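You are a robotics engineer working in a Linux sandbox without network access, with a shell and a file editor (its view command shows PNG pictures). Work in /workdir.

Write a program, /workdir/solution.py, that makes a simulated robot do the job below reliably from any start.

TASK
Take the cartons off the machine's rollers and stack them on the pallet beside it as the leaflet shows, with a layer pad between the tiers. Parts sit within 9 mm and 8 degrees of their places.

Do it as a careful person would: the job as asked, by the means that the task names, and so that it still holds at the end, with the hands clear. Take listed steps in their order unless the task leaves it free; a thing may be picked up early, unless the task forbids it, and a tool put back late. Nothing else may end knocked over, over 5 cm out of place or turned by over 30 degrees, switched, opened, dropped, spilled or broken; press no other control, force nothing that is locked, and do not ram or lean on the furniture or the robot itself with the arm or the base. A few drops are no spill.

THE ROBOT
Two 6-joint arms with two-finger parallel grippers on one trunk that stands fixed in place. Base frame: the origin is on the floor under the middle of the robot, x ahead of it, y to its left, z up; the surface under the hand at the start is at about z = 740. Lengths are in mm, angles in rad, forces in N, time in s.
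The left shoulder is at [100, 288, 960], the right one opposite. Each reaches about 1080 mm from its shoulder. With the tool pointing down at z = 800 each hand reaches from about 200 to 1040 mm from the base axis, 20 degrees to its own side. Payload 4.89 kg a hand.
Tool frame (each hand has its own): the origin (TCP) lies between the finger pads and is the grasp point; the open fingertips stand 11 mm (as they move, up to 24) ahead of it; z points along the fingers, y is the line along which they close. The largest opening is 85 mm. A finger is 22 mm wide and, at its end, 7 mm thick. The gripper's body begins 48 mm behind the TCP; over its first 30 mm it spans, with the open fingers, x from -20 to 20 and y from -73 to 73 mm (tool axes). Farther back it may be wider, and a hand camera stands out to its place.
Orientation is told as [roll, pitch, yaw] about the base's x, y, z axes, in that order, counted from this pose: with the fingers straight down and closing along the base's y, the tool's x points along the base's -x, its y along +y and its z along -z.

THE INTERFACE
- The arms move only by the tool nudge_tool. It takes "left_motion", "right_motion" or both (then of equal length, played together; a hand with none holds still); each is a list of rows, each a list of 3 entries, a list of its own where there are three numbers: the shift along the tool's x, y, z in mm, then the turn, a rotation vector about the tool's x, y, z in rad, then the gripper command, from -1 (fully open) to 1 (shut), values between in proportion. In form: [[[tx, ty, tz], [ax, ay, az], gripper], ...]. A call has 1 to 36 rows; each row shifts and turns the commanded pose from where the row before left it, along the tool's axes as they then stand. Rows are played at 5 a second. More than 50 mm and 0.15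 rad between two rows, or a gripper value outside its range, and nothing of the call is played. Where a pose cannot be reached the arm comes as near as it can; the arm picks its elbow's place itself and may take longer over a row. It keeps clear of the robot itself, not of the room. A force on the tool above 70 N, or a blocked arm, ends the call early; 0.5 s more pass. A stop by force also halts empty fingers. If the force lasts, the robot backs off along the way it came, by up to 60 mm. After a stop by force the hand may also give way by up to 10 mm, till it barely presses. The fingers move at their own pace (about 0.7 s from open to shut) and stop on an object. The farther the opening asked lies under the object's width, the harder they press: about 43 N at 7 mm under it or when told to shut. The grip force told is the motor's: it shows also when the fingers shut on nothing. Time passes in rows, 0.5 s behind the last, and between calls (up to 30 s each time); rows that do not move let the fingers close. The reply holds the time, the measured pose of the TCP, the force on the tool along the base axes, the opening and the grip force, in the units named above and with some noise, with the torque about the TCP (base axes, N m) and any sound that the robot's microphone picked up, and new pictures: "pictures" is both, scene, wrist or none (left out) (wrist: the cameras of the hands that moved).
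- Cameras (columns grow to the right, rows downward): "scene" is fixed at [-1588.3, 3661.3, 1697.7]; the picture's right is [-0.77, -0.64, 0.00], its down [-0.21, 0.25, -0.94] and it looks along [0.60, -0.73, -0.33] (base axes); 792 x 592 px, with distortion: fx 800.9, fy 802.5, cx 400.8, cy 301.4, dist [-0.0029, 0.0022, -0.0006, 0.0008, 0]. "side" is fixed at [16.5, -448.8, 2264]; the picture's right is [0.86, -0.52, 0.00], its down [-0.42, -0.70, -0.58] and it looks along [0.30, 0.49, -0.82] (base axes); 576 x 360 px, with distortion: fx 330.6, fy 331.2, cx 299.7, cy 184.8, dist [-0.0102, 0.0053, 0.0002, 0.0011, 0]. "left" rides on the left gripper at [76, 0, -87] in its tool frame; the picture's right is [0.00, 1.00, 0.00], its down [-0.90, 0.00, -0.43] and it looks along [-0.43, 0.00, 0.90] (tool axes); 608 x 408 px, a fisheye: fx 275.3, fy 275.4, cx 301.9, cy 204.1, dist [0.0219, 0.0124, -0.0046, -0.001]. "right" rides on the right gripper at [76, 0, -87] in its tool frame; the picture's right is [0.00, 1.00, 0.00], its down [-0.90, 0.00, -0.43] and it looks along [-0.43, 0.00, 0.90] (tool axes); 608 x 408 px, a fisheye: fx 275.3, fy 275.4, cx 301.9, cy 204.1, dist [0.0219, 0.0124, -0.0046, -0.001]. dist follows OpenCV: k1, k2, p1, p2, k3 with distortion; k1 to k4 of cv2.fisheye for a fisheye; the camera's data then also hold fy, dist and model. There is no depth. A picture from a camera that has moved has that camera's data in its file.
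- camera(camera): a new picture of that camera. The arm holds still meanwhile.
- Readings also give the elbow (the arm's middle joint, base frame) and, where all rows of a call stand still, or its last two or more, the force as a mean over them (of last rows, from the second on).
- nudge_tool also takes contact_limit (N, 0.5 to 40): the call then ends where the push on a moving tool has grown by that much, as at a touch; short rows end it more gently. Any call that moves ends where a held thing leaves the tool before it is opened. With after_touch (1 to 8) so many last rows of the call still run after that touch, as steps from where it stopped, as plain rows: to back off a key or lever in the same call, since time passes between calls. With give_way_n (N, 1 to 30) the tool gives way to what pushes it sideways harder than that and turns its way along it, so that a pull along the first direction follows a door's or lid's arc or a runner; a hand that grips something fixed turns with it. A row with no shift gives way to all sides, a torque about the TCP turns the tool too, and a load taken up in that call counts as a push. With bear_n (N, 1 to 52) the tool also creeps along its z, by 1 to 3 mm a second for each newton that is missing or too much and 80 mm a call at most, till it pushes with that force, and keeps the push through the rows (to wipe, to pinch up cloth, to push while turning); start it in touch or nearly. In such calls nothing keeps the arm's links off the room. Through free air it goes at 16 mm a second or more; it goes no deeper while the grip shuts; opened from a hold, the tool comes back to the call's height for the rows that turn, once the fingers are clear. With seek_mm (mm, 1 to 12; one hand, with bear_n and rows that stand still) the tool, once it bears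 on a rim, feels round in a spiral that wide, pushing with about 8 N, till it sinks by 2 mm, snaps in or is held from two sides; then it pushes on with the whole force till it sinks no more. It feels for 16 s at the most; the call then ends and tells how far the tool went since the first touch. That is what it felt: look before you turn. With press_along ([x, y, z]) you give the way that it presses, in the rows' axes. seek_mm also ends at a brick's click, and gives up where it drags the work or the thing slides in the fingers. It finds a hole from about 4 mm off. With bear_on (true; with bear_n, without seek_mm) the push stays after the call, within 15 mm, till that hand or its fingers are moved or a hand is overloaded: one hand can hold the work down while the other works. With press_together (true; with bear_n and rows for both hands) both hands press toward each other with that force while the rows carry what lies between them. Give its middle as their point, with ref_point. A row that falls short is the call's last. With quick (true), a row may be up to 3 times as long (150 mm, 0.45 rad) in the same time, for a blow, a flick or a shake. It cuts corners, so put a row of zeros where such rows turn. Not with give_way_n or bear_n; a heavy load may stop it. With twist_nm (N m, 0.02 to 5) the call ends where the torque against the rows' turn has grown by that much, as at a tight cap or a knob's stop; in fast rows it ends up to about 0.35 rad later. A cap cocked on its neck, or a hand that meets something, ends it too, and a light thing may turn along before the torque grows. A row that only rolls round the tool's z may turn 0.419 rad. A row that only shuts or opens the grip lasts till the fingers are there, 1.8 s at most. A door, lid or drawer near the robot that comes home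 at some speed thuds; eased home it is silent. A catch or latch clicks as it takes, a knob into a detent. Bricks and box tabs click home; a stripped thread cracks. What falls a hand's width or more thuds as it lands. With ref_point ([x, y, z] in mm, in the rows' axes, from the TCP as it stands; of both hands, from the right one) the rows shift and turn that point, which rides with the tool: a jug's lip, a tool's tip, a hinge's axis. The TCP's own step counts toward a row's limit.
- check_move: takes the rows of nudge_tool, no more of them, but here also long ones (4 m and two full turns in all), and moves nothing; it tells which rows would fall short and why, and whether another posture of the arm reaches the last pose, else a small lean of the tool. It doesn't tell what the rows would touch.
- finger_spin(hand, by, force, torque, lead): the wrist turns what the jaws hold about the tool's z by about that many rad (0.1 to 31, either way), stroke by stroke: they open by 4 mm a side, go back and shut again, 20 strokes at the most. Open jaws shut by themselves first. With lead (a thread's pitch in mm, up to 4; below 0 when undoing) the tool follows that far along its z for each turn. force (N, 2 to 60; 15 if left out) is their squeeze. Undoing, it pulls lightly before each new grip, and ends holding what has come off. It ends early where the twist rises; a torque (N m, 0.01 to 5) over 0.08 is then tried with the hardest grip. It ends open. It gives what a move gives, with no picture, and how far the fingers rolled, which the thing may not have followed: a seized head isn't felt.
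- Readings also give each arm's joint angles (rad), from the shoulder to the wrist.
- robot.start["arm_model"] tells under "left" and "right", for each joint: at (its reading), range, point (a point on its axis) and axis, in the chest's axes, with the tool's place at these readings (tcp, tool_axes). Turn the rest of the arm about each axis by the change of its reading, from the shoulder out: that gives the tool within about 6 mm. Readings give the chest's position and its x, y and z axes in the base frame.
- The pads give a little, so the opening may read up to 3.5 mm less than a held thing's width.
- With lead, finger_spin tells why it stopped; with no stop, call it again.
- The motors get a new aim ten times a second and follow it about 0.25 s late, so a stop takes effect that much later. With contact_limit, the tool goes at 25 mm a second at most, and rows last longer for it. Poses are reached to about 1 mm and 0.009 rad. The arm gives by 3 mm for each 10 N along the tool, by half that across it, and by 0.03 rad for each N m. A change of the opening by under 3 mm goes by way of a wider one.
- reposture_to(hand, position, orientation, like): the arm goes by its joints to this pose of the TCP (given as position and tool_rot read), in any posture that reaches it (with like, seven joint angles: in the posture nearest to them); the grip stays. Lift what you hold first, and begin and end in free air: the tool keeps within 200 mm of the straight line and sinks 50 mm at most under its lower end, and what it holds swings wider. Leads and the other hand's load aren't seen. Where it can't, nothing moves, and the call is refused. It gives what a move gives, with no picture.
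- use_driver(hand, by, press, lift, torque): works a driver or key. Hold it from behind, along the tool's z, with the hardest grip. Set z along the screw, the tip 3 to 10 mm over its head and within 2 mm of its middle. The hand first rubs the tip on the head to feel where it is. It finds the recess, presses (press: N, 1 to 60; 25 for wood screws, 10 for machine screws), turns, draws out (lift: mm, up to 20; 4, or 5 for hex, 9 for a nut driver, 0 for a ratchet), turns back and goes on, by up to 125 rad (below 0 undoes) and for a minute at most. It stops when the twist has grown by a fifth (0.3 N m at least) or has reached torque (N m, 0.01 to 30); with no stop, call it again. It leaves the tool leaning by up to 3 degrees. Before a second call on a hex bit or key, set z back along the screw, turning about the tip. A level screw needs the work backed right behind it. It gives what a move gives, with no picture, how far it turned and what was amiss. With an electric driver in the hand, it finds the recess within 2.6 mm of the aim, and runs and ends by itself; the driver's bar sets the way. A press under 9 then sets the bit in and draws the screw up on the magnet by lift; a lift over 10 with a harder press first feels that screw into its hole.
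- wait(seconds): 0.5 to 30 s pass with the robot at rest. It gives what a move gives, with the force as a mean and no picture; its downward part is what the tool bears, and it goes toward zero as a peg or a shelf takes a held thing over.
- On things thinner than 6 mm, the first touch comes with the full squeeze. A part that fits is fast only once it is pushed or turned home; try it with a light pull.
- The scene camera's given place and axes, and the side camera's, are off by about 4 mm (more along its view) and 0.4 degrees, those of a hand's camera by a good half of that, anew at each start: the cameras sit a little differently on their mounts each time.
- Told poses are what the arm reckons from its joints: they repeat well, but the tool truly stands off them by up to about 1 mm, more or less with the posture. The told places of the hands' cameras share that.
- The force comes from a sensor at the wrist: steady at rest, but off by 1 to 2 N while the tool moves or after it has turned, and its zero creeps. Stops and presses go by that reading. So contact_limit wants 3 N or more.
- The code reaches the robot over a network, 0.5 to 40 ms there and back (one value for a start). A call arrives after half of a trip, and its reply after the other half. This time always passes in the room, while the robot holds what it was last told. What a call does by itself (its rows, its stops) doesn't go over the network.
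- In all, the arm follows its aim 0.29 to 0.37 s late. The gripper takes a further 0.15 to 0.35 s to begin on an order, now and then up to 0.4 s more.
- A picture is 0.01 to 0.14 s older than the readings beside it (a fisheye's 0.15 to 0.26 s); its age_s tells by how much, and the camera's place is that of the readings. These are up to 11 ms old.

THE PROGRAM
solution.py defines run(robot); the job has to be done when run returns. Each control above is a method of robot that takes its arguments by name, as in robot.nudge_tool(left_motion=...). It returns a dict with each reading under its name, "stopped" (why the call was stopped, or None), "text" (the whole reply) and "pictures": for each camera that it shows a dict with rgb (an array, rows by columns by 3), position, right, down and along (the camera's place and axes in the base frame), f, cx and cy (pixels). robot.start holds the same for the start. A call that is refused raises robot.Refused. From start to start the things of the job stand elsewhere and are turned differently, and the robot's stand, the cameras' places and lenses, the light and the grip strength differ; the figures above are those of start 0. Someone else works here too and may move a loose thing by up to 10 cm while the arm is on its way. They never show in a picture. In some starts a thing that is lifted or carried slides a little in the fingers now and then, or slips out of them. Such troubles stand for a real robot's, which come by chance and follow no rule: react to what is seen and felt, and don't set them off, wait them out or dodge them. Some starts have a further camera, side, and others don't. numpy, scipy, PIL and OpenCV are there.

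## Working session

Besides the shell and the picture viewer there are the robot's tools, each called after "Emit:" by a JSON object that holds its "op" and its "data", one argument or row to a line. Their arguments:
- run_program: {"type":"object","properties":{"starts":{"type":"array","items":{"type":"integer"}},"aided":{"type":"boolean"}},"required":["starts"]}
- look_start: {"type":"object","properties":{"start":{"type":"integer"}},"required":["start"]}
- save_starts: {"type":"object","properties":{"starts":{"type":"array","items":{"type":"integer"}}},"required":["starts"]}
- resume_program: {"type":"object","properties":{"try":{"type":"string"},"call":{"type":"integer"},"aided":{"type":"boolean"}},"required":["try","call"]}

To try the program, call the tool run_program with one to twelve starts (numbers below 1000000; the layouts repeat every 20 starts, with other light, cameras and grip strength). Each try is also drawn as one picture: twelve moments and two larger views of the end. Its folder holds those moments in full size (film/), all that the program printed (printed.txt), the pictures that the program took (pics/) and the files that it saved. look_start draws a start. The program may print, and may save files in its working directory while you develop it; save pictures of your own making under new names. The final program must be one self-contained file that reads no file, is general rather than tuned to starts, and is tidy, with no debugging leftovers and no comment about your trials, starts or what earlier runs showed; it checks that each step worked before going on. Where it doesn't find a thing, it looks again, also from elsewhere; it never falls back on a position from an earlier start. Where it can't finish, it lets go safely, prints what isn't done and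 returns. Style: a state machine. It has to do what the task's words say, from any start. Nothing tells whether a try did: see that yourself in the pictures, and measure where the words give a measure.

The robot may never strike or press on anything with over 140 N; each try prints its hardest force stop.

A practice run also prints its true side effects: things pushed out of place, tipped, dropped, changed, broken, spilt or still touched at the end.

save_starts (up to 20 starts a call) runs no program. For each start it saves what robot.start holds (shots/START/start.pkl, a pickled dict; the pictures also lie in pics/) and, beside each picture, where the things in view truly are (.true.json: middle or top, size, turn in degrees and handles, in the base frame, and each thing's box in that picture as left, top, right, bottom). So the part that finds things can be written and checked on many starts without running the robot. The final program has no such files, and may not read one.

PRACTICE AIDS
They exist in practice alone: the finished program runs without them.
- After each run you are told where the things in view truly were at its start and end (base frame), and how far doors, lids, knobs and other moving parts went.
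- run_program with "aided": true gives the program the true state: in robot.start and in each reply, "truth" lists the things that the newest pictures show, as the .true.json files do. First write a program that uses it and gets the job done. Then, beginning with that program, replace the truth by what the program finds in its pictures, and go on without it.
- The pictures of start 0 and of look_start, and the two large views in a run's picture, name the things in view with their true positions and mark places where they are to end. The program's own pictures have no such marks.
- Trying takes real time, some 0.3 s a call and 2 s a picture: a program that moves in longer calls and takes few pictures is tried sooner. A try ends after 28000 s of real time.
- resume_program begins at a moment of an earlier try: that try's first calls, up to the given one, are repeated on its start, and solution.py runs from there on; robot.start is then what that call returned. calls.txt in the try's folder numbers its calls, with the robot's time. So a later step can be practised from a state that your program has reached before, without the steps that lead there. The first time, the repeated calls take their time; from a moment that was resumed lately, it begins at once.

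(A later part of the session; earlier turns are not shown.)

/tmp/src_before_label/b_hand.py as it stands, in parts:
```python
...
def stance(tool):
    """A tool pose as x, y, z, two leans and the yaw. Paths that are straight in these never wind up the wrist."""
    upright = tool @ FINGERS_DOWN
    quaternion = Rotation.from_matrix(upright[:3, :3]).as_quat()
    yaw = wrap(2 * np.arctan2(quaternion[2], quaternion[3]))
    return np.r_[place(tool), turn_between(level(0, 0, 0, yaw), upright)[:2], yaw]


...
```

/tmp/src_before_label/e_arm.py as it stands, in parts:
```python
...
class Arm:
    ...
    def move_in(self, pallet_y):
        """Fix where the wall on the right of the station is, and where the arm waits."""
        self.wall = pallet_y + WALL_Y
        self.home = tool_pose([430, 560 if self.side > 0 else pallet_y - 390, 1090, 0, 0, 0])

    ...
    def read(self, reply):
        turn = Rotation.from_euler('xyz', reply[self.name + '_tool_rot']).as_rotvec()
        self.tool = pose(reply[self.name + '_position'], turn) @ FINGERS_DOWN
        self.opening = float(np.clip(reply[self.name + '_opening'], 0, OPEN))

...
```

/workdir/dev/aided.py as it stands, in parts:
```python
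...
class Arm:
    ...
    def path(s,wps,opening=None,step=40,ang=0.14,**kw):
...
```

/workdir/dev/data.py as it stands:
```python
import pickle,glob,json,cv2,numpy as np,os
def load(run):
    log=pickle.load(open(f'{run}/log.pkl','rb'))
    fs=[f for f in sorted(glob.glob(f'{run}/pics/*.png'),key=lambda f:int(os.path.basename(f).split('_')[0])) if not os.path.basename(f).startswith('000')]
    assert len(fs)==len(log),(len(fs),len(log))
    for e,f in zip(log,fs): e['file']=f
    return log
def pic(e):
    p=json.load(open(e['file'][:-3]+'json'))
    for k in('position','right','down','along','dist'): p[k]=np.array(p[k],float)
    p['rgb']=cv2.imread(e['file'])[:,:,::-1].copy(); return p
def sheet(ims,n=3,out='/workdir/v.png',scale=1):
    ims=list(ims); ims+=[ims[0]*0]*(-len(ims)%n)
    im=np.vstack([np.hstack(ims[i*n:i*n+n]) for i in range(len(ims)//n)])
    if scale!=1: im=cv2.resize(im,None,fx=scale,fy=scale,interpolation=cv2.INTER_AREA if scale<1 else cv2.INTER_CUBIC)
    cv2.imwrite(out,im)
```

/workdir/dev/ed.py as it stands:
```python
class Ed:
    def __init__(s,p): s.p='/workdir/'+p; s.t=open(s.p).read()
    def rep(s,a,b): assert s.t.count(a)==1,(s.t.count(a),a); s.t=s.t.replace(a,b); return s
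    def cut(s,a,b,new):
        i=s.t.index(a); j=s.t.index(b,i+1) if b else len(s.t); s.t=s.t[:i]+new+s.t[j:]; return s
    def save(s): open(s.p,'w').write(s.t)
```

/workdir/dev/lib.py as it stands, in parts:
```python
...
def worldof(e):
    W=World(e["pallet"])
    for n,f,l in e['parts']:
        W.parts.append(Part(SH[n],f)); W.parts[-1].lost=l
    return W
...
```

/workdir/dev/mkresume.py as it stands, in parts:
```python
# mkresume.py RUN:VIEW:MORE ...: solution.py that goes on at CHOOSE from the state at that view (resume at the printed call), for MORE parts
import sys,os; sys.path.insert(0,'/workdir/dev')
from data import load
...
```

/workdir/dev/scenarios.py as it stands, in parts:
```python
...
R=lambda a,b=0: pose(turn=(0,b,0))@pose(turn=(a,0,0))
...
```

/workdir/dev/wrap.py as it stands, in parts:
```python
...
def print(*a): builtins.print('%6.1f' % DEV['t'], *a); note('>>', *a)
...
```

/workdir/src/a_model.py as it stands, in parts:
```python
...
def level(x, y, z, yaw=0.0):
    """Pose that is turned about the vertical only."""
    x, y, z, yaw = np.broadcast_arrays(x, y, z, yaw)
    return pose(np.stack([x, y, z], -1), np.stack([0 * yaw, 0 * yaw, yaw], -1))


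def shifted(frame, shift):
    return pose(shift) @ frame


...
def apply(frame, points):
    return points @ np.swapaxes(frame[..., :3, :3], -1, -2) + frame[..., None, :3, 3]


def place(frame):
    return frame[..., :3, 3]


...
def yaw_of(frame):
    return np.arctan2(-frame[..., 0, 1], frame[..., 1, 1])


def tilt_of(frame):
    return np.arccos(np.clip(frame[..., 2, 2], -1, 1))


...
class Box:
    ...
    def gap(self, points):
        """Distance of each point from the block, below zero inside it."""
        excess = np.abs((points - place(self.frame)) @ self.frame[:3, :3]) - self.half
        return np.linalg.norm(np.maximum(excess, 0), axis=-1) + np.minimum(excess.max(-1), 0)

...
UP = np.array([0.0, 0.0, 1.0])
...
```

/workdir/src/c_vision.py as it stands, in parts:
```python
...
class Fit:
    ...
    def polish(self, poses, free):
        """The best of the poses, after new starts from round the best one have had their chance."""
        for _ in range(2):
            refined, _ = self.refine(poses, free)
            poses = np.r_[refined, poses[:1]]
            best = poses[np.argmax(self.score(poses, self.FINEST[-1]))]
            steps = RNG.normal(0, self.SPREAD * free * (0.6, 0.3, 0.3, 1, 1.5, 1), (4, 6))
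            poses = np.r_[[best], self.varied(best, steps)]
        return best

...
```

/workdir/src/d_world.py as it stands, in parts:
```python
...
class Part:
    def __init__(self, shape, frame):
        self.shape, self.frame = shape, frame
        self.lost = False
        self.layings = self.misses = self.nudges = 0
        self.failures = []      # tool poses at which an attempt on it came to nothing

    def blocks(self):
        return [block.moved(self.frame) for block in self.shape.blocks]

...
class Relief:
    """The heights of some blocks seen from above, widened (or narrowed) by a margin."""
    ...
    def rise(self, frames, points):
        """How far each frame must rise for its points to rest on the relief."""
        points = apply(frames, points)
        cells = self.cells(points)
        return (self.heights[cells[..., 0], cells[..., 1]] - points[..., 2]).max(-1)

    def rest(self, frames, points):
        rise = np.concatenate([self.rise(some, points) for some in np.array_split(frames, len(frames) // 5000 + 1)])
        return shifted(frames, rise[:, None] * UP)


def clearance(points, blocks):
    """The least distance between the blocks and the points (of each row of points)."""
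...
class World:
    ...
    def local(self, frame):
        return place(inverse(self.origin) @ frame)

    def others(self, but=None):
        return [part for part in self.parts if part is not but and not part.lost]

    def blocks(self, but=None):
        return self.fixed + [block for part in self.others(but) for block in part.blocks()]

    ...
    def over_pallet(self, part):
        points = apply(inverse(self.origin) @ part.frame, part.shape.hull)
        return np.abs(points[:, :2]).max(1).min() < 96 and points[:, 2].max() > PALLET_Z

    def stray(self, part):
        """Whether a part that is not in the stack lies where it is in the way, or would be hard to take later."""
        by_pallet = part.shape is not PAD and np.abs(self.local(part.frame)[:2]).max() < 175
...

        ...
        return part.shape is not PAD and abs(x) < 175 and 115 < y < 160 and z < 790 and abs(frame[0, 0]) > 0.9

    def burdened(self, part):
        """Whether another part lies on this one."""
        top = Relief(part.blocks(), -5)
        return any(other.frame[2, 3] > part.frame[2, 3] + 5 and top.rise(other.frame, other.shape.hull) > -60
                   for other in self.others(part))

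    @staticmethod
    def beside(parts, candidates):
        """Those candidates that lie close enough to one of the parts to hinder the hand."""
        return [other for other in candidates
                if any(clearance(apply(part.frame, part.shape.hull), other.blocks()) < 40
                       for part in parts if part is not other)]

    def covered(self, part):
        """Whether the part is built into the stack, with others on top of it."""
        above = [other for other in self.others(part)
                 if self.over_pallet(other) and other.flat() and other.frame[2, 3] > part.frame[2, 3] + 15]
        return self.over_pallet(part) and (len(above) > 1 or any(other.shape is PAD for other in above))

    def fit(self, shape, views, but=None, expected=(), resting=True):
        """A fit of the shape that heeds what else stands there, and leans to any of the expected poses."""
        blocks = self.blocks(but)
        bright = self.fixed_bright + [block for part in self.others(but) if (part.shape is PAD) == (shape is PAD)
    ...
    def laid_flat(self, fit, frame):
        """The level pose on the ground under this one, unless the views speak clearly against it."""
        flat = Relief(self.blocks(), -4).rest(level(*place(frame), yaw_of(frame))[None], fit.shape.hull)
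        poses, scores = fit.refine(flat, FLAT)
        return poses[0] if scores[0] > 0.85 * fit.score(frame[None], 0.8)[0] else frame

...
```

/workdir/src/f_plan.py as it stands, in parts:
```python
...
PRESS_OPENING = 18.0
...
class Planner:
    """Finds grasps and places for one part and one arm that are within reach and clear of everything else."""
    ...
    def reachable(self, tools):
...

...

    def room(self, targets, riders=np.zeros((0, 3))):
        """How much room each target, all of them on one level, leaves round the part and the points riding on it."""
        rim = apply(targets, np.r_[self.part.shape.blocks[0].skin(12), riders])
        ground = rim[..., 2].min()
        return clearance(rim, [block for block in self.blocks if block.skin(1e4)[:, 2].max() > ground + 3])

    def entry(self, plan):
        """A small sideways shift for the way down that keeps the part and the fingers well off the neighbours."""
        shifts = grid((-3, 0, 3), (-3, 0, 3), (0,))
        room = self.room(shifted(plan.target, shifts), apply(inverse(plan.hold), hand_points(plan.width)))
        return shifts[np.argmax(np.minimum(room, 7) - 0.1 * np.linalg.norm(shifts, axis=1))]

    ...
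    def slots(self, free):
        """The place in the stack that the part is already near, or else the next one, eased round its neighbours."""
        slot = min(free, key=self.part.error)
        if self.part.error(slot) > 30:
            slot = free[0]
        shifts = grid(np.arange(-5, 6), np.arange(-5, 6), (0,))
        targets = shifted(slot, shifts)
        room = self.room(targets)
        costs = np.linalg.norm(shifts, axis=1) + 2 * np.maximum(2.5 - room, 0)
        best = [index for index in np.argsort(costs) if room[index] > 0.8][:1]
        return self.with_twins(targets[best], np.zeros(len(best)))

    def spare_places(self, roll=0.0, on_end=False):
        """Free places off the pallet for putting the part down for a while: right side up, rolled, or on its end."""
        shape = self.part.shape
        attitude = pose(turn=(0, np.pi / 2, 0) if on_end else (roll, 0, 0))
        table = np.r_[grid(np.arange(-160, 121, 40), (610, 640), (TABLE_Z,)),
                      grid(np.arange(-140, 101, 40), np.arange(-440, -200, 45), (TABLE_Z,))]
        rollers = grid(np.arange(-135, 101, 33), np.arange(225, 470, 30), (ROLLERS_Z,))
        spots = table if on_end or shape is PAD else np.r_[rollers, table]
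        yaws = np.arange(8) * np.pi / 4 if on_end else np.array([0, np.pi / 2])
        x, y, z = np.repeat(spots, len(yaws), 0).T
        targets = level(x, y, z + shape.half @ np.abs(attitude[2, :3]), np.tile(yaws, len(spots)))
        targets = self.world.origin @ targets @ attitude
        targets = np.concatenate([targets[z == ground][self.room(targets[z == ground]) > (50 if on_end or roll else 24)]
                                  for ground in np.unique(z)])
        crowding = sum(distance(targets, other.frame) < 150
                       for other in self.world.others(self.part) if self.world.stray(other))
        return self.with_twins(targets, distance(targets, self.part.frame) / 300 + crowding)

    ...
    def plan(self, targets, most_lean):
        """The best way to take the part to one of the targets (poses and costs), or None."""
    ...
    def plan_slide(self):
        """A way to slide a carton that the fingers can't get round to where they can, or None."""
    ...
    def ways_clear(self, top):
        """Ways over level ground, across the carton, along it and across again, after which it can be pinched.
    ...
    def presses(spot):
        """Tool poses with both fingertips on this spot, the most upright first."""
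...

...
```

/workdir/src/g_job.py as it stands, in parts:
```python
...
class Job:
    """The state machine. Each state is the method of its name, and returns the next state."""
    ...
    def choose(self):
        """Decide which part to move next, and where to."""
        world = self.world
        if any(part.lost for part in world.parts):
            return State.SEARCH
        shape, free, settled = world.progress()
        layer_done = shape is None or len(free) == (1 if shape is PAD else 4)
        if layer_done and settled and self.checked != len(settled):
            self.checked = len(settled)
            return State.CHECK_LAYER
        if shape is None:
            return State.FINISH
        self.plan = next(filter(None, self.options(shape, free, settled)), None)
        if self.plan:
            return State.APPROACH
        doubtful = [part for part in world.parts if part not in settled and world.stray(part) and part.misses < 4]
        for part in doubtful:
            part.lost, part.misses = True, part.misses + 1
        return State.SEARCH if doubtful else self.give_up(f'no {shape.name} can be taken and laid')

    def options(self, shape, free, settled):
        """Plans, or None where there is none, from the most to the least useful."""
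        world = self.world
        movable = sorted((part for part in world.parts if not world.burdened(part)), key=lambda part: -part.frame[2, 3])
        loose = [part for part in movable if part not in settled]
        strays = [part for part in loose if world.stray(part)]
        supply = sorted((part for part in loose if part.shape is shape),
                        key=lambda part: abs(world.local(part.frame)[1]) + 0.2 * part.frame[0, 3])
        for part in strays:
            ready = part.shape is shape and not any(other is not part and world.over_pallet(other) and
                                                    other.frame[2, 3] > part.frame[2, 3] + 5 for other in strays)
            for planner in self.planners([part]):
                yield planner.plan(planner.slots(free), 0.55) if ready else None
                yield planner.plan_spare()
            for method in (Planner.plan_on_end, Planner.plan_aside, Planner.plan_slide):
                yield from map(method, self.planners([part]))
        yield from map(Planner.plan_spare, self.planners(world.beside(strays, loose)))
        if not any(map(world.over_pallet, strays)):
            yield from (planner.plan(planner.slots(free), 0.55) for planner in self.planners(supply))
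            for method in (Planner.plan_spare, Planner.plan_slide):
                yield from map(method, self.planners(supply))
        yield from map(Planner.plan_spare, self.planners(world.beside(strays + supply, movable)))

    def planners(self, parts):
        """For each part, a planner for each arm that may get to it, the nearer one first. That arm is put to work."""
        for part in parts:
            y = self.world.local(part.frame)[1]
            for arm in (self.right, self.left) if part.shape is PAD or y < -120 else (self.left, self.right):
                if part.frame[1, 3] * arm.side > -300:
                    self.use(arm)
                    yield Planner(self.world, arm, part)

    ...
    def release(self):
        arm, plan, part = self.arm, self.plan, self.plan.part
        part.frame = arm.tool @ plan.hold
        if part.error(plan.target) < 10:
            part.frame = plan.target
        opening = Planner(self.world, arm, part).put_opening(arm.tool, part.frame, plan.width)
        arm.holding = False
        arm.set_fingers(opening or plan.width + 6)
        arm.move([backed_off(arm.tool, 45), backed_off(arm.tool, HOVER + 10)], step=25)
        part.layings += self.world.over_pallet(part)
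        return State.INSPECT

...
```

```bash
cd /workdir && cat > /tmp/e1.py <<'EOF'
import sys; sys.path.insert(0,'/workdir/dev')
from ed import Ed
Ed('src/d_world.py').rep('''        return any(other.frame[2, 3] > part.frame[2, 3] + 5 and top.rise(other.frame, other.shape.hull) > -60
                   for other in self.others(part))
''','''        return any(-60 < top.rise(other.frame, other.shape.hull)
                   < Relief(other.blocks(), -5).rise(part.frame, part.shape.hull) for other in self.others(part))
''').rep('''        flat = Relief(self.blocks(), -4).rest(level(*place(frame), yaw_of(frame))[None], fit.shape.hull)
''','''        below = [block for part in self.others() if part.frame[2, 3] < frame[2, 3] for block in part.blocks()]
        flat = Relief(self.fixed + below, -4).rest(level(*place(frame), yaw_of(frame))[None], fit.shape.hull)
''').rep('''        self.layings = self.misses = self.nudges = 0
''','''        self.layings = self.detours = 0     # how often it was put down on the pallet, and elsewhere
        self.misses = self.nudges = 0       # how often it was not where it seemed to be, and was slid along
''').rep('''        self.failures = []      # tool poses at which an attempt on it came to nothing
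''','''        self.failures = []                  # tool poses at which an attempt on it came to nothing
''').save()
Ed('src/f_plan.py').rep('''    def room(self, targets, riders=np.zeros((0, 3))):
        """How much room each target, all of them on one level, leaves round the part and the points riding on it."""
''','''    def room(self, targets, step, riders=np.zeros((0, 3))):
        """How much room each target, all of them on one level, leaves round the part and the points riding on it.

        What stands less than a step above that level counts as ground.
        """
''').rep('> ground + 3])','> ground + step])').rep('self.room(shifted(plan.target, shifts), apply','self.room(shifted(plan.target, shifts), 8, apply').rep('room = self.room(targets)\n','room = self.room(targets, 8)\n').rep('''        targets = np.concatenate([targets[z == ground][self.room(targets[z == ground]) > (50 if on_end or roll else 24)]
                                  for ground in np.unique(z)])
''','''        levels = [targets[z == ground] for ground in np.unique(z)]
        targets = np.concatenate([some[self.room(some, 2) > (50 if on_end or roll else 24)] for some in levels])
''').save()
EOF
python3 /tmp/e1.py; tail -40 runs/022_start179/out.txt | cut -c1-220
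```

```text
1322.8   search [156, 157, 158] white carton ('21.1', 'white [130.    0.2 760.9] yaw -91 tilt 7', 'cl 0.54/70', 'err [1.5 1.1 0.9] yaw -0.6 tilt 7/0')
1322.8   follow [156, 157, 158] white [ 57.3 -26.  900. ] yaw -90 tilt 0 moved 1.9 cl 0.60/111 err [-0.3  1.   0. ] yaw -0.1 tilt 0/0
1322.8   follow [156, 157, 158] white [-25.6 -56.  900. ] yaw -0 tilt 0 moved 2.0 cl 0.43/58 err [0.7 1.  0. ] yaw -0.2 tilt 0/0
1322.8   follow [156, 157, 158] white [129.6   0.3 760.5] yaw -90 tilt 5 moved 1.3 cl 0.55/73 err [1.  1.1 0.5] yaw -0.5 tilt 5/0
1322.8   follow [156, 157, 158] white [ 57.3 -26.1 900. ] yaw -90 tilt 0 moved 0.1 cl 0.60/111 err [-0.3  0.8  0. ] yaw -0.1 tilt 0/0
1322.8   follow [156, 157, 158] white [-25.7 -56.  900. ] yaw -0 tilt 0 moved 0.1 cl 0.43/58 err [0.7 1.  0. ] yaw -0.2 tilt 0/0
1322.8   follow [156, 157, 158] white [129.7   0.2 760.9] yaw -90 tilt 6 moved 0.5 cl 0.55/73 err [1.1 1.1 0.9] yaw -0.5 tilt 6/0
1322.8 CHOOSE call 743 cpu 320
1334.7 SEARCH call 744 cpu 343
1368.3 CHECK right hand would fall short: row 2 (row 2: joint 3 at its end (1 is at the shoulder); short by 11.0 mm and 0.07 rad; no clear posture reaches the last pose from here; it does with the tool turned by [
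1372.8   search [159, 160, 161] white carton ('21.3', 'white [127.9   0.1 760. ] yaw 90 tilt 0', 'cl 0.55/73', 'err [-0.7  1.   0. ] yaw -0.4 tilt 0/0')
1372.8   follow [159, 160, 161] white [ 57.2 -26.2 900. ] yaw -90 tilt 0 moved 0.3 cl 0.56/111 err [-0.4  0.7  0. ] yaw -0.4 tilt 0/0
1372.8   follow [159, 160, 161] white [-26.  -56.1 900. ] yaw -0 tilt 0 moved 0.4 cl 0.45/57 err [0.4 0.9 0. ] yaw -0.4 tilt 0/0
1372.8   follow [159, 160, 161] white [127.9   0.2 760. ] yaw 90 tilt 0 moved 0.1 cl 0.55/76 err [-0.7  1.1  0. ] yaw -0.3 tilt 0/0
1372.8   follow [159, 160, 161] white [ 57.2 -26.2 900. ] yaw -90 tilt 0 moved 0.0 cl 0.56/111 err [-0.4  0.7  0. ] yaw -0.4 tilt 0/0
1372.8   follow [159, 160, 161] white [-26.  -56.1 900. ] yaw -0 tilt 0 moved 0.0 cl 0.45/57 err [0.4 0.9 0. ] yaw -0.4 tilt 0/0
1372.8   follow [159, 160, 161] white [127.9   0.2 760. ] yaw 90 tilt 0 moved 0.1 cl 0.55/76 err [-0.7  1.   0. ] yaw -0.4 tilt 0/0
1372.8 CHOOSE call 757 cpu 352
1384.6 SEARCH call 758 cpu 377
1420.2 CHECK right hand would fall short: row 2 (row 2: joint 3 at its end (1 is at the shoulder); short by 26.0 mm and 0.122 rad; no clear posture reaches the last pose from here; it does with the tool turned by 
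1424.8   search [162, 163, 164] white carton ('18.5', 'white [127.8   0.2 760. ] yaw 89 tilt 0', 'cl 0.52/68', 'err [-0.8  1.   0. ] yaw -0.6 tilt 0/0')
1424.8   follow [162, 163, 164] white [ 57.3 -26.1 900. ] yaw -90 tilt 0 moved 0.2 cl 0.55/111 err [-0.3  0.8  0. ] yaw -0.4 tilt 0/0
1424.8   follow [162, 163, 164] white [-26.  -56.2 900. ] yaw -0 tilt 0 moved 0.1 cl 0.42/58 err [0.3 0.8 0. ] yaw -0.3 tilt 0/0
1424.8   follow [162, 163, 164] white [127.7   0.  760. ] yaw 89 tilt 0 moved 0.1 cl 0.53/74 err [-0.8  0.9  0. ] yaw -0.5 tilt 0/0
1424.8   follow [162, 163, 164] white [ 57.3 -26.2 900. ] yaw -90 tilt 0 moved 0.1 cl 0.55/111 err [-0.3  0.8  0. ] yaw -0.3 tilt 0/0
1424.8   follow [162, 163, 164] white [-26.  -56.2 900. ] yaw -0 tilt 0 moved 0.0 cl 0.42/58 err [0.4 0.8 0. ] yaw -0.3 tilt 0/0
1424.8   follow [162, 163, 164] white [127.7   0.1 760. ] yaw 89 tilt 0 moved 0.1 cl 0.53/74 err [-0.9  1.   0. ] yaw -0.5 tilt 0/0
1424.8 CHOOSE call 771 cpu 387
1437.5 SEARCH call 772 cpu 412
1472.8 CHECK right hand would fall short: row 2 (row 2: joint 3 at its end (1 is at the shoulder); short by 26.0 mm and 0.122 rad; no clear posture reaches the last pose from here; it does with the tool turned by 
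1477.4   search [165, 166, 167] white carton ('21.8', 'white [128.    0.7 760. ] yaw -91 tilt 0', 'cl 0.56/71', 'err [-0.6  1.6  0. ] yaw -0.6 tilt 0/0')
1477.4   follow [165, 166, 167] white [ 57.4 -26.3 900. ] yaw -90 tilt 0 moved 0.3 cl 0.59/110 err [-0.2  0.6  0. ] yaw -0.1 tilt 0/0
1477.4   follow [165, 166, 167] white [-25.7 -56.3 900. ] yaw -0 tilt 0 moved 0.3 cl 0.44/57 err [0.7 0.7 0. ] yaw -0.3 tilt 0/0
1477.4   follow [165, 166, 167] white [128.    0.8 760. ] yaw -91 tilt 0 moved 0.1 cl 0.56/76 err [-0.6  1.6  0. ] yaw -0.5 tilt 0/0
1477.4   follow [165, 166, 167] white [ 57.4 -26.3 900. ] yaw -90 tilt 0 moved 0.0 cl 0.59/110 err [-0.2  0.7  0. ] yaw -0.1 tilt 0/0
1477.4   follow [165, 166, 167] white [-25.7 -56.3 900. ] yaw -0 tilt 0 moved 0.0 cl 0.44/57 err [0.7 0.7 0. ] yaw -0.3 tilt 0/0
1477.4   follow [165, 166, 167] white [128.    0.8 760. ] yaw -91 tilt 0 moved 0.0 cl 0.56/76 err [-0.6  1.7  0. ] yaw -0.5 tilt 0/0
1477.4 CHOOSE call 785 cpu 421
1489.5 FINISH call 786 cpu 446
1489.5 >> Not done, because no white carton can be taken and laid. Of the 14 parts (12 cartons, 2 pads), 13 are in place.
```

```bash
cd /workdir && cat dev/wrap.py; cat dev/scenarios.py | head -80
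```

```text
# ======================= DEV WRAPPER =======================
import pickle, time, builtins, traceback
DEV = dict(log=[], t=0.0, truth=None, job=None, state='', n=0, t0=time.process_time())
np.set_printoptions(precision=1, suppress=True, linewidth=170)
def note(*a): builtins.print('%6.1f' % DEV['t'], *a, file=open('out.txt', 'a'))
def print(*a): builtins.print('%6.1f' % DEV['t'], *a); note('>>', *a)
def tshape(t): return {'small brown carton': BROWN, 'small white carton': WHITE, 'layer pad': PAD}.get(t['name'])
def tcentre(t):
    c = np.array(t['centre'], float)
    if tshape(t) is PAD and t['tilt'] < 3: c[2] = t['foot_top_z'][0] + 1.5
    return c
def terr(shape, frame):
    ts = [t for t in DEV['truth'] or [] if tshape(t) is shape]
    if not ts: return ''
    t = min(ts, key=lambda t: np.linalg.norm(tcentre(t) - place(frame)))
    return 'err %s yaw %.1f tilt %.0f/%.0f' % (place(frame) - tcentre(t), np.degrees(wrap(yaw_of(frame) - np.radians(t['yaw']), shape.symmetry)), np.degrees(tilt_of(frame)), t['tilt'])
def desc(part):
    return '%s %s yaw %.0f tilt %.0f' % (part.shape.name[:5], DEV['job'].world.local(part.frame), np.degrees(yaw_of(part.frame)), np.degrees(tilt_of(part.frame)))
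class Spy:
    def __init__(s, r): s.r = r; s.start = r.start; s.Refused = r.Refused
    def __getattr__(s, k):
        def f(**kw):
            r = getattr(s.r, k)(**kw); DEV['n'] += 1
            if 't' in r: DEV['t'] = r['t']
            if k == 'camera': DEV['truth'] = r.get('truth')
            if r.get('stopped') and 'as was asked' not in r['stopped']: note('STOPPED', r['stopped'])
            if k == 'check_move' and 'fall short' in r['text']: note('CHECK', r['text'][:200].replace('\n', ' '))
            for l in r.get('text', '').split('\n'):
                if 'heard' in l or 'leant' in l or 'touch' in l and 'as was asked' not in l: note('SOUND', l[:100])
            return r
        return f
def patch(cls, name):
    def deco(f):
        old = getattr(cls, name); setattr(cls, name, lambda s, *a, **k: f(old, s, *a, **k))
    return deco
@patch(Arm, 'look')
def _(old, s):
    v = old(s); j = DEV['job']; v.index = len(DEV['log'])
    DEV['log'].append(dict(tag=DEV['state'], hand=s.name, p=place(s.tool), R=s.tool[:3, :3], open=s.opening, truth=DEV['truth'], t=DEV['t'], call=DEV['n'], mount=s.mount,
        pallet=j.world and j.world.pallet.frame, wood=s.wood, parts=[(p.shape.name, p.frame, p.lost) for p in j.world.parts] if j.world else [],
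        held=(j.world.parts.index(j.plan.part), j.plan.hold) if s.holding else None))
    return v
@patch(World, 'follow')
def _(old, s, part, views):
    r = old(s, part, views)
    if r is None: note('  follow', [v.index for v in views], 'NONE', desc(part), 'cl %.2f/%.0f' % s.fit(part.shape, views, part).clarity(part.frame), terr(part.shape, part.frame))
    else: note('  follow', [v.index for v in views], desc(Part(part.shape, r)), 'moved %.1f' % part.error(r), 'cl %.2f/%.0f' % s.fit(part.shape, views, part).clarity(r), terr(part.shape, r))
    return r
@patch(World, 'search')
def _(old, s, shape, views, *a):
    r = old(s, shape, views, *a)
    note('  search', [v.index for v in views], shape.name, r and ('%.1f' % r[0], desc(r[1]), 'cl %.2f/%.0f' % s.fresh_fit(shape, views).clarity(r[1].frame), terr(shape, r[1].frame)))
    return r
@patch(Job, 'measure_hold')
def _(old, s):
    r = old(s); p = s.plan
    note('  hold', len(DEV['log']) - 1, r and round(r, 1), place(p.hold), 'pitch %.1f' % np.degrees(np.arcsin(p.hold[2, 0])), terr(p.part.shape, p.part.frame))
    return r
for st in State:
    if st is State.DONE: continue
    @patch(Job, st.name.lower())
    def _(old, s, st=st):
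        DEV['state'] = st.name; note(st.name, 'call', DEV['n'], 'cpu %.0f' % (time.process_time() - DEV['t0']))
        if 'HOOK' in globals():
            r = HOOK(s, st)
            if r: return r
        r = old(s)
        if st is State.SURVEY: note('  mounts', *[(place(a.mount), 1000 * turn_between(np.eye(4), a.mount)) for a in (s.left, s.right)], 'pallet', place(s.world.pallet.frame), '%.2f' % np.degrees(yaw_of(s.world.pallet.frame)), 'wood %.2f %.2f' % (s.left.wood, s.right.wood))
        if r is State.APPROACH:
            p = s.plan; note('  plan', p.arm.name, desc(p.part), 'hold', place(p.hold), 'open', p.opening, 'lean %.2f %.2f yaw %.2f %.2f' % (lean_of(p.pick), lean_of(p.put), yaw_of(p.pick), yaw_of(p.put)), '->', desc(Part(p.part.shape, p.target)), *p.shifts)
        if st is State.CARRY and r is State.SET_DOWN: note('  target', desc(Part(s.plan.part.shape, s.plan.target)), 'lean %.2f' % lean_of(s.plan.put))
        if st is State.SET_DOWN: note('  dz %.1f' % (s.arm.tool[2, 3] - s.plan.put[2, 3]))
        if r is State.DONE or st is State.SEARCH: pickle.dump(DEV['log'], open('log.pkl', 'wb'))
        return r
def run(robot):
    DEV['job'] = Job(Spy(robot))
    try:
        j = DEV['job']; j.run()
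        if j.world and 'LEAF' in globals():
            DEV['state'] = 'LEAF'; j.use(j.right); j.arm.move([viewpoint(j.arm, j.world.at(290, -290, 873), 300, 0, 0.65)]); j.arm.look()
    except Exception: note(traceback.format_exc()); raise
    finally: pickle.dump(DEV['log'], open('log.pkl', 'wb'))
exec(open('/workdir/dev/sim_plan.py').read())
R=lambda a,b=0: pose(turn=(0,b,0))@pose(turn=(a,0,0))
H=np.pi/2
cases={
 'flat gap':(6,(-20,134),0.0,R(0)), 'side gap':(11,(30,134),0.0,R(H)), 'upside gap':(7,(30,134),0.0,R(np.pi)), 'flat gap early':(1,(0,128),0.0,R(0)),
 'beside0':(1,(-138,298+50.5),0.0,R(0)), 'beside3':(0,(98,298-53),0.0,R(0)), 'beside mid':(0,(-20,298+52),0.0,R(0)),'rail':(5,(-20,196),0.0,R(H)),
 'front':(12,(-135,0),1.57,R(H)), 'behind':(12,(135,-20),1.57,R(-H)), 'right':(12,(0,-135),0.1,R(np.pi)), 'right flat':(12,(0,-127),0.0,R(0)),
 'front flat':(8,(-127,0),H,R(0)), 'behind flat':(7,(127,0),H,R(0))}
px,py=[(735,-132),(535,18),(535,-132),(735,18),(635,-32)][int(sys.argv[1])]
for name,(done,xy,yaw,rot) in cases.items():
    if len(sys.argv)>2 and name not in sys.argv[2:]: continue
    j=fresh(px,py,done); W=j.world; shape,free,settled=W.progress()
    if shape is PAD: shape=BROWN
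    cand=[p for p in W.parts if p.shape is shape and p not in settled]
    p=min(cand,key=lambda p:np.linalg.norm(W.local(p.frame)[:2]-(xy[0],xy[1]+(30 if xy[1]>300 else -30)))) if 'beside' in name else cand[0]
    if 'beside' in name: p=min([q for q in W.parts if q.shape is not PAD],key=lambda p:np.linalg.norm(W.local(p.frame)[:2]-(xy[0],xy[1]+(30 if xy[1]>300 else -30))))
    p.lost=True
    p.frame=Relief(W.blocks(),-2).rest((level(*W.at(*xy,0),yaw)@rot)[None],0.97*p.shape.hull)[0]; p.frame[2,3]+=0.7; p.lost=False
    where=d(W,p.frame); ok,out=chain(j,14,most=20-done)
    print(name,where,ok,len(out)-(14-done),'extra',flush=True)
    for l in out:
        if 'drag' in l or not ok or len(sys.argv)>2: print('     ',l,flush=True)
```

```bash
cd /workdir && cat dev/sim_plan.py; cat > /tmp/t179.py <<'EOF'
exec(open('/workdir/dev/lib.py').read())
import pickle
L=load('022_start179')
e=L[-1]; W=worldof(e)
for p in W.parts: print(p.shape.name, W.local(p.frame), round(np.degrees(yaw_of(p.frame))), round(np.degrees(tilt_of(p.frame))), p.lost)
EOF
OMP_NUM_THREADS=1 python3 /tmp/t179.py
```

```text
exec(open('/workdir/dev/lib.py').read())
# planning chains without the robot: the part jumps to each plan's target
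class FakeRobot:
    Refused=KeyError
    start={k+n:v for k,p in(('left',[430,560,1090]),('right',[430,-560,1090])) for n,v in(('_position',p),('_tool_rot',[0,0,0]),('_opening',85))}
Arm.reaches=lambda s,w: True
Job.use=lambda s,a: setattr(s,'arm',a)
def fresh(px,py,done=0):
    j=Job(FakeRobot); W=j.world=World(level(px,py,759)); j.left.move_in(py); j.right.move_in(py); kinds='BWBBBWBBWWBB'
    for k,(y,x) in zip(kinds,grid((214,298,382,466),(-138,-20,98))):
        s=BROWN if k=='B' else WHITE; W.parts.append(Part(s,level(*W.at(x,y,792+s.half[2]))))
    W.parts+=[Part(PAD,level(*W.at(-110,-260,741.5),.2)),Part(PAD,level(*W.at(110,-280,741.5)))]
    for _ in range(done):
        shape,free,settled=W.progress(); p=next(p for p in W.parts if p.shape is shape and p not in settled); p.frame=free[0]
    return j
def d(W,f): return '%s yaw %.0f tilt %.0f'%(W.local(f).round(),np.degrees(yaw_of(f)),np.degrees(tilt_of(f)))
def chain(j,until,show=False,most=8):
    W=j.world; out=[]
    for n in range(most):
        shape,free,settled=W.progress()
        if len(settled)>=until: return True,out
        t0=time.time(); p=next(filter(None,j.options(shape,free,settled)),None)
        if p is None: out.append('NONE %.0fs'%(time.time()-t0)); return False,out
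        out.append('%s %s %s lean %.2f %.2f -> %s %.0fs'%(p.arm.name,'drag' if p.shifts else 'take',d(W,p.part.frame),lean_of(p.pick),lean_of(p.put),d(W,p.target),time.time()-t0)); p.part.frame=p.target
    return False,outTraceback (most recent call last):
  File "/tmp/t179.py", line 3, in <module>
    L=load('022_start179')
  File "/workdir/dev/data.py", line 3, in load
    log=pickle.load(open(f'{run}/log.pkl','rb'))
                    ~~~~^^^^^^^^^^^^^^^^^^^^^^^
FileNotFoundError: [Errno 2] No such file or directory: '022_start179/log.pkl'
```

```bash
cd /workdir && cat > /tmp/t179.py <<'EOF'
exec(open('/workdir/dev/sim_plan.py').read())
L=load('runs/022_start179')
e=L[-1]; W=worldof(e)
for p in W.parts: p.lost=False
for p in W.parts: print(p.shape.name, W.local(p.frame), round(np.degrees(yaw_of(p.frame))), round(np.degrees(tilt_of(p.frame))), p.lost)
j=Job(FakeRobot); j.world=W; j.left.move_in(W.origin[1,3]); j.right.move_in(W.origin[1,3])
part=min(W.parts,key=lambda p:np.linalg.norm(W.local(p.frame)-(128,0,760)))
print('burdened',W.burdened(part))
for arm in (j.left,j.right):
    P=Planner(W,arm,part)
    top=level(*place(part.frame)+20*UP,yaw_of(part.frame))
    ways=list(P.ways_clear(top)); print(arm.name,len(ways))
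    hand=P.hand(PRESS_OPENING)
    for spot,corners,_ in ways[:12]:
        shifts = np.linspace(np.r_[[(0, 0, 0)], corners[:-1]], corners, 12).reshape(-1, 3)
        res=[(P.reachable(shifted(pr,shifts)).all(), clearance(apply(shifted(pr,shifts),hand),P.blocks).min()) for pr in P.presses(shifted(top,spot))]
        print(spot,corners.round().tolist(),max([c for r,c in res if r],default=None),max(c for r,c in res))
    print(P.plan_slide())
EOF
OMP_NUM_THREADS=1 python3 /tmp/t179.py
```

```text
pad [  0.3   0.5 878.5] 0 0 False
pad [  2.    0.9 827.5] 91 0 False
white carton [ 57.3 -26.2 900. ] -90 0 False
white carton [-26.  -56.2 900. ] 0 0 False
white carton [127.7   0.1 760. ] 89 0 False
brown carton [ 27.8 -57.4 853. ] 0 0 False
brown carton [-57.6 -28.2 853. ] -90 0 False
brown carton [-56.7  26.8 802. ] 90 0 False
brown carton [-25.4 -57.5 802. ] 180 0 False
brown carton [-25.   56.7 853. ] -180 0 False
brown carton [ 57.5 -28.7 802. ] -90 0 False
brown carton [ 27.1  57.3 802. ] 0 0 False
white carton [-57.3  26.4 900. ] 90 0 False
brown carton [ 57.   27.3 853. ] -90 0 False
burdened False
left 6
[-8.   0.1  0. ] [[28.0, -0.0, 0.0], [29.0, 60.0, 0.0], [29.0, 60.0, 0.0]] -13.586414887432177 -13.586414887432177
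[-8.   0.1  0. ] [[28.0, -0.0, 0.0], [29.0, 90.0, 0.0], [29.0, 90.0, 0.0]] -13.586414887432177 -13.586414887432177
[-8.   0.1  0. ] [[50.0, -0.0, 0.0], [51.0, 90.0, 0.0], [51.0, 90.0, 0.0]] -13.586414887432177 -13.586414887432177
[-8.   0.1  0. ] [[28.0, -0.0, 0.0], [29.0, 90.0, 0.0], [54.0, 89.0, 0.0]] -13.586414887432177 -13.586414887432177
[-8.   0.1  0. ] [[28.0, -0.0, 0.0], [26.0, -180.0, 0.0], [1.0, -180.0, 0.0]] -15.98512236442048 -13.586414887432177
[-8.   0.1  0. ] [[28.0, -0.0, 0.0], [26.0, -210.0, 0.0], [1.0, -210.0, 0.0]] -18.317120814624673 -13.586414887432177
None
right 6
[-8.   0.1  0. ] [[28.0, -0.0, 0.0], [29.0, 60.0, 0.0], [29.0, 60.0, 0.0]] -13.586414887432177 -13.586414887432177
[-8.   0.1  0. ] [[28.0, -0.0, 0.0], [29.0, 90.0, 0.0], [29.0, 90.0, 0.0]] -13.586414887432177 -13.586414887432177
[-8.   0.1  0. ] [[50.0, -0.0, 0.0], [51.0, 90.0, 0.0], [51.0, 90.0, 0.0]] -13.586414887432177 -13.586414887432177
[-8.   0.1  0. ] [[28.0, -0.0, 0.0], [29.0, 90.0, 0.0], [54.0, 89.0, 0.0]] -13.586414887432177 -13.586414887432177
[-8.   0.1  0. ] [[28.0, -0.0, 0.0], [26.0, -180.0, 0.0], [1.0, -180.0, 0.0]] -13.586414887432177 -13.586414887432177
[-8.   0.1  0. ] [[28.0, -0.0, 0.0], [26.0, -210.0, 0.0], [1.0, -210.0, 0.0]] -13.586414887432177 -13.586414887432177
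None
```

```bash
cd /workdir && cat >> /tmp/t179.py <<'EOF'
P=Planner(W,j.left,part)
names={id(b):'fixed%d'%i for i,b in enumerate(W.fixed)}; names.update({id(b):'easel%d'%i for i,b in enumerate(W.easel)})
for sx in (-8,0,10):
  for pr in P.presses(shifted(top,(sx,0,0))):
    out=[]
    for sh in ((0,0,0),(28,0,0),(28,60,0)):
        pts=apply(shifted(pr,sh),hand); g=[(b.gap(pts).min(),names.get(id(b),'part')) for b in P.blocks]
        out.append('%6.1f %-7s'%min(g))
    if min(float(o.split()[0]) for o in out)>-25: print(sx,np.round(stance(pr)[3:],2),*out,P.reachable(pr))
import json,glob
for s in range(20):
    fs=glob.glob(f'shots/{s}/pics/*scene*.true.json')
    if not fs: continue
    T=json.load(open(fs[0])); T=T['things'] if isinstance(T,dict) and 'things' in T else T
    pal=[t for t in T if 'pallet' in t['name']]; lf=[t for t in T if t['name']=='leaflet']
    if pal and lf: print(s,np.array(lf[0]['centre'])-np.array(pal[0]['centre'])*(1,1,0),lf[0].get('size'),lf[0].get('yaw'),lf[0].get('tilt'))
EOF
OMP_NUM_THREADS=1 python3 /tmp/t179.py | tail -70
```

```text
-8 [-0.  -0.2 -1.6]  -18.3 part      -6.1 part      -0.8 part    True
-8 [ 0.   0.2 -1.6]  -18.3 part      -6.2 part      -0.8 part    True
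-8 [ 0.  -0.2  3.1]   -0.6 part     -14.2 easel1    -0.9 easel1  False
-8 [-0.   0.2  3.1]  -19.6 part     -12.9 part      -2.1 part    False
-8 [-0.  -0.5 -0. ]  -18.6 part     -21.0 part     -22.6 part    True
-8 [ 0.  -0.5  1.6]  -13.6 part      -6.3 part      -1.6 part    True
-8 [-0.   0.5  1.6]  -20.1 part      -1.6 part       0.1 fixed2  True
-8 [ 0.   0.5 -1.6]  -13.6 part      -6.3 part      -1.6 part    True
-8 [-0.  -0.5 -1.6]  -20.1 part      -1.6 part       0.1 fixed2  True
-8 [-0.   0.5  3.1]  -18.6 part     -22.6 part     -22.6 part    False
-8 [-0.  -0.7 -0. ]  -19.9 part     -19.1 part     -22.8 part    True
-8 [-0.   0.7  1.6]  -20.1 part      -5.4 part      -5.6 fixed2  True
-8 [ 0.  -0.7  1.6]  -19.5 part      -7.2 part      -6.2 part    True
-8 [ 0.   0.7 -1.6]  -19.5 part      -7.2 part      -6.2 part    True
-8 [-0.  -0.7 -1.6]  -20.1 part      -5.4 part      -5.6 fixed2  True
-8 [-0.   0.7  3.1]  -19.9 part     -22.2 part     -21.8 part    False
0 [-0. -0. -0.]  -18.4 part     -18.4 part       4.4 part    True
0 [ 0.  -0.   1.6]  -13.7 part      -0.7 easel0     5.9 part    True
0 [-0.  -0.  -1.6]  -13.7 part      -0.7 easel0     5.9 part    True
0 [ 0.  -0.   3.1]  -10.7 part       0.1 easel1     0.5 easel1  False
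0 [ 0.   0.2 -0. ]  -14.4 part     -10.4 part      12.1 part    True
0 [-0.  -0.2 -0. ]  -17.5 part     -14.9 part     -14.9 part    True
0 [-0.   0.2  1.6]  -13.6 part      -2.3 easel0     6.1 part    True
0 [ 0.  -0.2  1.6]  -13.7 part      -2.0 easel0     0.6 easel0  True
0 [-0.  -0.2 -1.6]  -13.6 part      -2.3 easel0     6.1 part    True
0 [ 0.   0.2 -1.6]  -13.7 part      -2.0 easel0     0.6 easel0  True
0 [ 0.  -0.2  3.1]    5.8 easel1   -22.1 easel1    -0.9 easel1  False
0 [-0.   0.2  3.1]  -18.7 part      -6.8 part       2.1 part    False
0 [-0.  -0.5 -0. ]  -19.3 part     -19.4 part     -19.5 part    True
0 [ 0.  -0.5  1.6]  -13.5 part      -1.9 easel0    -1.9 easel0  True
0 [-0.   0.5  1.6]  -13.5 part      -2.5 easel0     0.0 fixed2  True
0 [ 0.   0.5 -1.6]  -13.5 part      -1.9 easel0    -1.9 easel0  True
0 [-0.  -0.5 -1.6]  -13.5 part      -2.5 easel0     0.0 fixed2  True
0 [-0.   0.5  3.1]  -15.9 part     -19.4 part     -18.5 part    False
0 [-0.  -0.7 -0. ]  -23.2 part     -22.9 part     -22.9 part    True
0 [-0.   0.7  1.6]  -18.0 part      -2.5 easel0    -8.1 fixed2  True
0 [ 0.  -0.7  1.6]  -19.5 part      -7.9 easel0    -7.9 easel0  True
0 [ 0.   0.7 -1.6]  -19.5 part      -7.9 easel0    -7.9 easel0  True
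0 [-0.  -0.7 -1.6]  -18.0 part      -2.5 easel0    -8.1 fixed2  True
0 [-0.   0.7  3.1]  -23.2 part     -20.5 part     -20.5 part    False
10 [-0. -0. -0.]  -17.3 part     -18.4 part       4.4 part    True
10 [ 0.  -0.   1.6]   -9.8 part      -5.6 easel0     2.4 easel0  True
10 [-0.  -0.  -1.6]   -9.8 part      -5.6 easel0    -1.6 fixed2  True
10 [ 0.  -0.   3.1]   -0.7 part      -9.9 easel1    -0.7 easel1  False
10 [ 0.   0.2 -0. ]  -14.4 part      -2.3 part       9.9 easel1  True
10 [-0.  -0.2 -0. ]  -17.1 part     -18.0 part     -17.6 part    True
10 [-0.   0.2  1.6]  -12.3 part      -5.6 easel0     7.0 easel0  True
10 [ 0.  -0.2  1.6]  -12.3 part      -5.5 easel0    -0.5 easel0  True
10 [-0.  -0.2 -1.6]  -12.3 part      -5.6 easel0    -1.8 fixed2  True
10 [ 0.   0.2 -1.6]  -12.3 part      -5.5 easel0    -0.5 easel0  True
10 [-0.   0.2  3.1]  -17.0 part       3.2 part       8.3 part    False
10 [-0.  -0.5 -0. ]  -19.3 part     -22.3 part     -22.3 part    True
10 [ 0.  -0.5  1.6]  -10.3 part     -10.1 easel0   -10.1 easel0  True
10 [-0.   0.5  1.6]   -8.8 part      -5.7 easel0    -2.6 fixed2  True
10 [ 0.   0.5 -1.6]  -10.3 part     -10.1 easel0   -10.1 easel0  True
10 [-0.  -0.5 -1.6]   -8.8 part      -5.7 easel0    -2.6 fixed2  True
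10 [-0.   0.5  3.1]  -19.2 part     -17.9 part     -12.1 part    False
10 [-0.  -0.7 -0. ]  -19.0 part     -15.7 part     -21.9 part    True
10 [-0.   0.7  1.6]   -9.3 part      -5.7 easel0   -18.1 fixed2  True
10 [ 0.  -0.7  1.6]  -10.9 part     -11.8 easel0   -11.7 easel0  True
10 [ 0.   0.7 -1.6]  -10.9 part     -11.8 easel0   -11.7 easel0  True
10 [-0.  -0.7 -1.6]   -9.3 part      -5.7 easel0   -18.1 fixed2  True
10 [-0.   0.7  3.1]  -19.0 part     -21.8 part     -21.8 part    False
1 [ 312. -285.  873.] [420.0, 193.0, 265.0] -87.0 0
3 [ 331. -292.  873.] [420.0, 193.0, 265.0] -97.0 0
10 [ 323. -224.  873.] [420.0, 193.0, 265.0] -94.0 0
13 [ 318. -148.  873.] [420.0, 193.0, 265.0] -87.0 0
15 [ 318. -167.  873.] [420.0, 193.0, 265.0] -83.0 0
18 [ 352. -143.  873.] [420.0, 193.0, 265.0] -95.0 0
19 [ 353. -204.  873.] [420.0, 193.0, 265.0] -91.0 0
```

```bash
cd /workdir && cat > /tmp/e2.py <<'EOF'
import sys; sys.path.insert(0,'/workdir/dev')
from ed import Ed
Ed('src/d_world.py').cut('''    @staticmethod
    def beside(parts, candidates):''','''    def covered(self, part):''','''    @staticmethod
    def hindering(parts, candidates):
        """Those candidates that lie close enough to one of the parts, or to the room over it, to hinder the hand."""
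        def room(part):
            return apply(shifted(part.frame, np.outer((0, 50, 100), UP)), part.shape.hull).reshape(-1, 3)
        return [other for other in candidates if other.detours < 3
                and any(clearance(room(part), other.blocks()) < 40 for part in parts if part is not other)]

''').save()
Ed('src/g_job.py').cut('''        doubtful = [part for part in world.parts if part not in settled''','''        for part in doubtful:''','''        doubtful = [part for part in world.parts if world.stray(part) and not world.covered(part) and part.misses < 4]
        doubtful = [part for part in doubtful if part not in settled] or doubtful
''').cut('''        yield from map(Planner.plan_spare, self.planners(world.beside(strays, loose)))''','''    def planners(self, parts):''','''        yield from map(Planner.plan_spare, self.planners(world.hindering(strays, loose)))
        if any(part.misses < 2 for part in strays):
            return      # they get another look before anything is taken off the stack for their sake
        yield from map(Planner.plan_spare, self.planners(world.hindering(strays, movable)))
        if not any(map(world.over_pallet, strays)):
            yield from (planner.plan(planner.slots(free), 0.55) for planner in self.planners(supply))
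            yield from map(Planner.plan_spare, self.planners(part for part in supply if part.detours < 2))
            yield from map(Planner.plan_slide, self.planners(supply))
            yield from map(Planner.plan_spare, self.planners(world.hindering(supply, loose)))

''').rep('''        part.layings += self.world.over_pallet(part)
''','''        if self.world.over_pallet(part):
            part.layings += 1
        else:
            part.detours += 1
''').save()
EOF
python3 /tmp/e2.py; cat > /tmp/p.py <<'EOF'
import re
s=open('/workdir/dev/sim_plan.py').read()
s=s.replace("""        if p is None: out.append""","""        for _ in range(2):
            if p is None:
                for q in W.parts:
                    if q not in settled and W.stray(q): q.misses+=1
                p=next(filter(None,j.options(shape,free,settled)),None)
        if p is None: out.append""").replace("p.part.frame=p.target\n","p.part.frame=p.target; p.part.detours+=not W.over_pallet(p.part) and not p.shifts; p.part.misses*=bool(p.shifts)\n")
open('/workdir/dev/sim_plan.py','w').write(s)
s=open('/workdir/dev/scenarios.py').read()
s=s.replace("'behind flat':(7,(127,0),H,R(0))}","'behind flat':(7,(127,0),H,R(0)), 'behind11':(11,(127,0),H,R(0)), 'behind13':(13,(127,0),H,R(0)), 'front13':(13,(-127,0),H,R(0)), 'gap13':(13,(0,131),0,R(0))}").replace("most=20-done","most=26-done")
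open('/workdir/dev/scenarios.py','w').write(s)
EOF
python3 /tmp/p.py; (OMP_NUM_THREADS=1 timeout 550 python3 dev/scenarios.py 2 behind11 behind13 front13 gap13 > /tmp/s2.txt 2>&1 &) ; OMP_NUM_THREADS=1 timeout 550 python3 dev/scenarios.py 4 behind11 behind13 front13 gap13; sleep 5; cat /tmp/s2.txt
```

```text
behind11 [127.   0. 760.] yaw 90 tilt 0 True 3 extra
      left take [ 57. -27. 900.] yaw 90 tilt 0 lean 0.00 0.00 -> [  20. -215.  760.] yaw -0 tilt 0 29s
      left drag [127.   0. 760.] yaw 90 tilt 0 lean 0.00 0.00 -> [155.  90. 760.] yaw 90 tilt 0 4s
      left take [155.  90. 760.] yaw 90 tilt 0 lean 0.00 0.00 -> [ 57. -27. 900.] yaw -90 tilt 0 0s
      right take [  20. -215.  760.] yaw -0 tilt 0 lean 0.00 0.00 -> [-27. -57. 900.] yaw -0 tilt 0 0s
      left take [ 98. 382. 812.] yaw -0 tilt 0 lean 0.00 0.00 -> [-57.  27. 900.] yaw -90 tilt 0 0s
      left take [-138.  466.  812.] yaw -0 tilt 0 lean 0.00 0.00 -> [ 27.  57. 900.] yaw -0 tilt 0 0s
behind13 [127.   0. 760.] yaw 90 tilt 0 True 3 extra
      left take [ 57. -27. 900.] yaw 90 tilt 0 lean 0.00 0.00 -> [  20. -215.  760.] yaw 180 tilt 0 39s
      left drag [127.   0. 760.] yaw 90 tilt 0 lean 0.00 0.00 -> [155.  90. 760.] yaw 90 tilt 0 4s
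      left take [155.  90. 760.] yaw 90 tilt 0 lean 0.00 0.00 -> [ 57. -27. 900.] yaw 90 tilt 0 0s
      right take [  20. -215.  760.] yaw 180 tilt 0 lean 0.00 0.00 -> [ 27.  57. 900.] yaw 180 tilt 0 0s
front13 [-127.    0.  760.] yaw 90 tilt 0 True 1 extra
      left drag [-127.    0.  760.] yaw 90 tilt 0 lean 0.50 0.50 -> [-167.    0.  760.] yaw 90 tilt 0 7s
      left take [-167.    0.  760.] yaw 90 tilt 0 lean 0.00 0.00 -> [ 27.  57. 900.] yaw 180 tilt 0 0s
gap13 [  0. 131. 760.] yaw -0 tilt 0 True 1 extra
      left drag [  0. 131. 760.] yaw -0 tilt 0 lean 0.25 0.25 -> [-175.  105.  760.] yaw -0 tilt 0 3s
      left take [-175.  105.  760.] yaw -0 tilt 0 lean 0.15 0.15 -> [ 27.  57. 900.] yaw -0 tilt 0 1s
behind11 [127.   0. 760.] yaw 90 tilt 0 True 3 extra
      left take [ 57. -27. 900.] yaw 90 tilt 0 lean 0.00 0.00 -> [ -20. -215.  760.] yaw 180 tilt 0 34s
      left drag [127.   0. 760.] yaw 90 tilt 0 lean 0.00 0.00 -> [155.  90. 760.] yaw 90 tilt 0 4s
      left take [155.  90. 760.] yaw 90 tilt 0 lean 0.00 0.00 -> [ 57. -27. 900.] yaw -90 tilt 0 0s
      right take [ -20. -215.  760.] yaw 180 tilt 0 lean 0.00 0.00 -> [-27. -57. 900.] yaw 180 tilt 0 0s
      left take [ 98. 382. 812.] yaw -0 tilt 0 lean 0.00 0.00 -> [-57.  27. 900.] yaw -90 tilt 0 0s
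      left take [-138.  466.  812.] yaw -0 tilt 0 lean 0.00 0.00 -> [ 27.  57. 900.] yaw -0 tilt 0 0s
```

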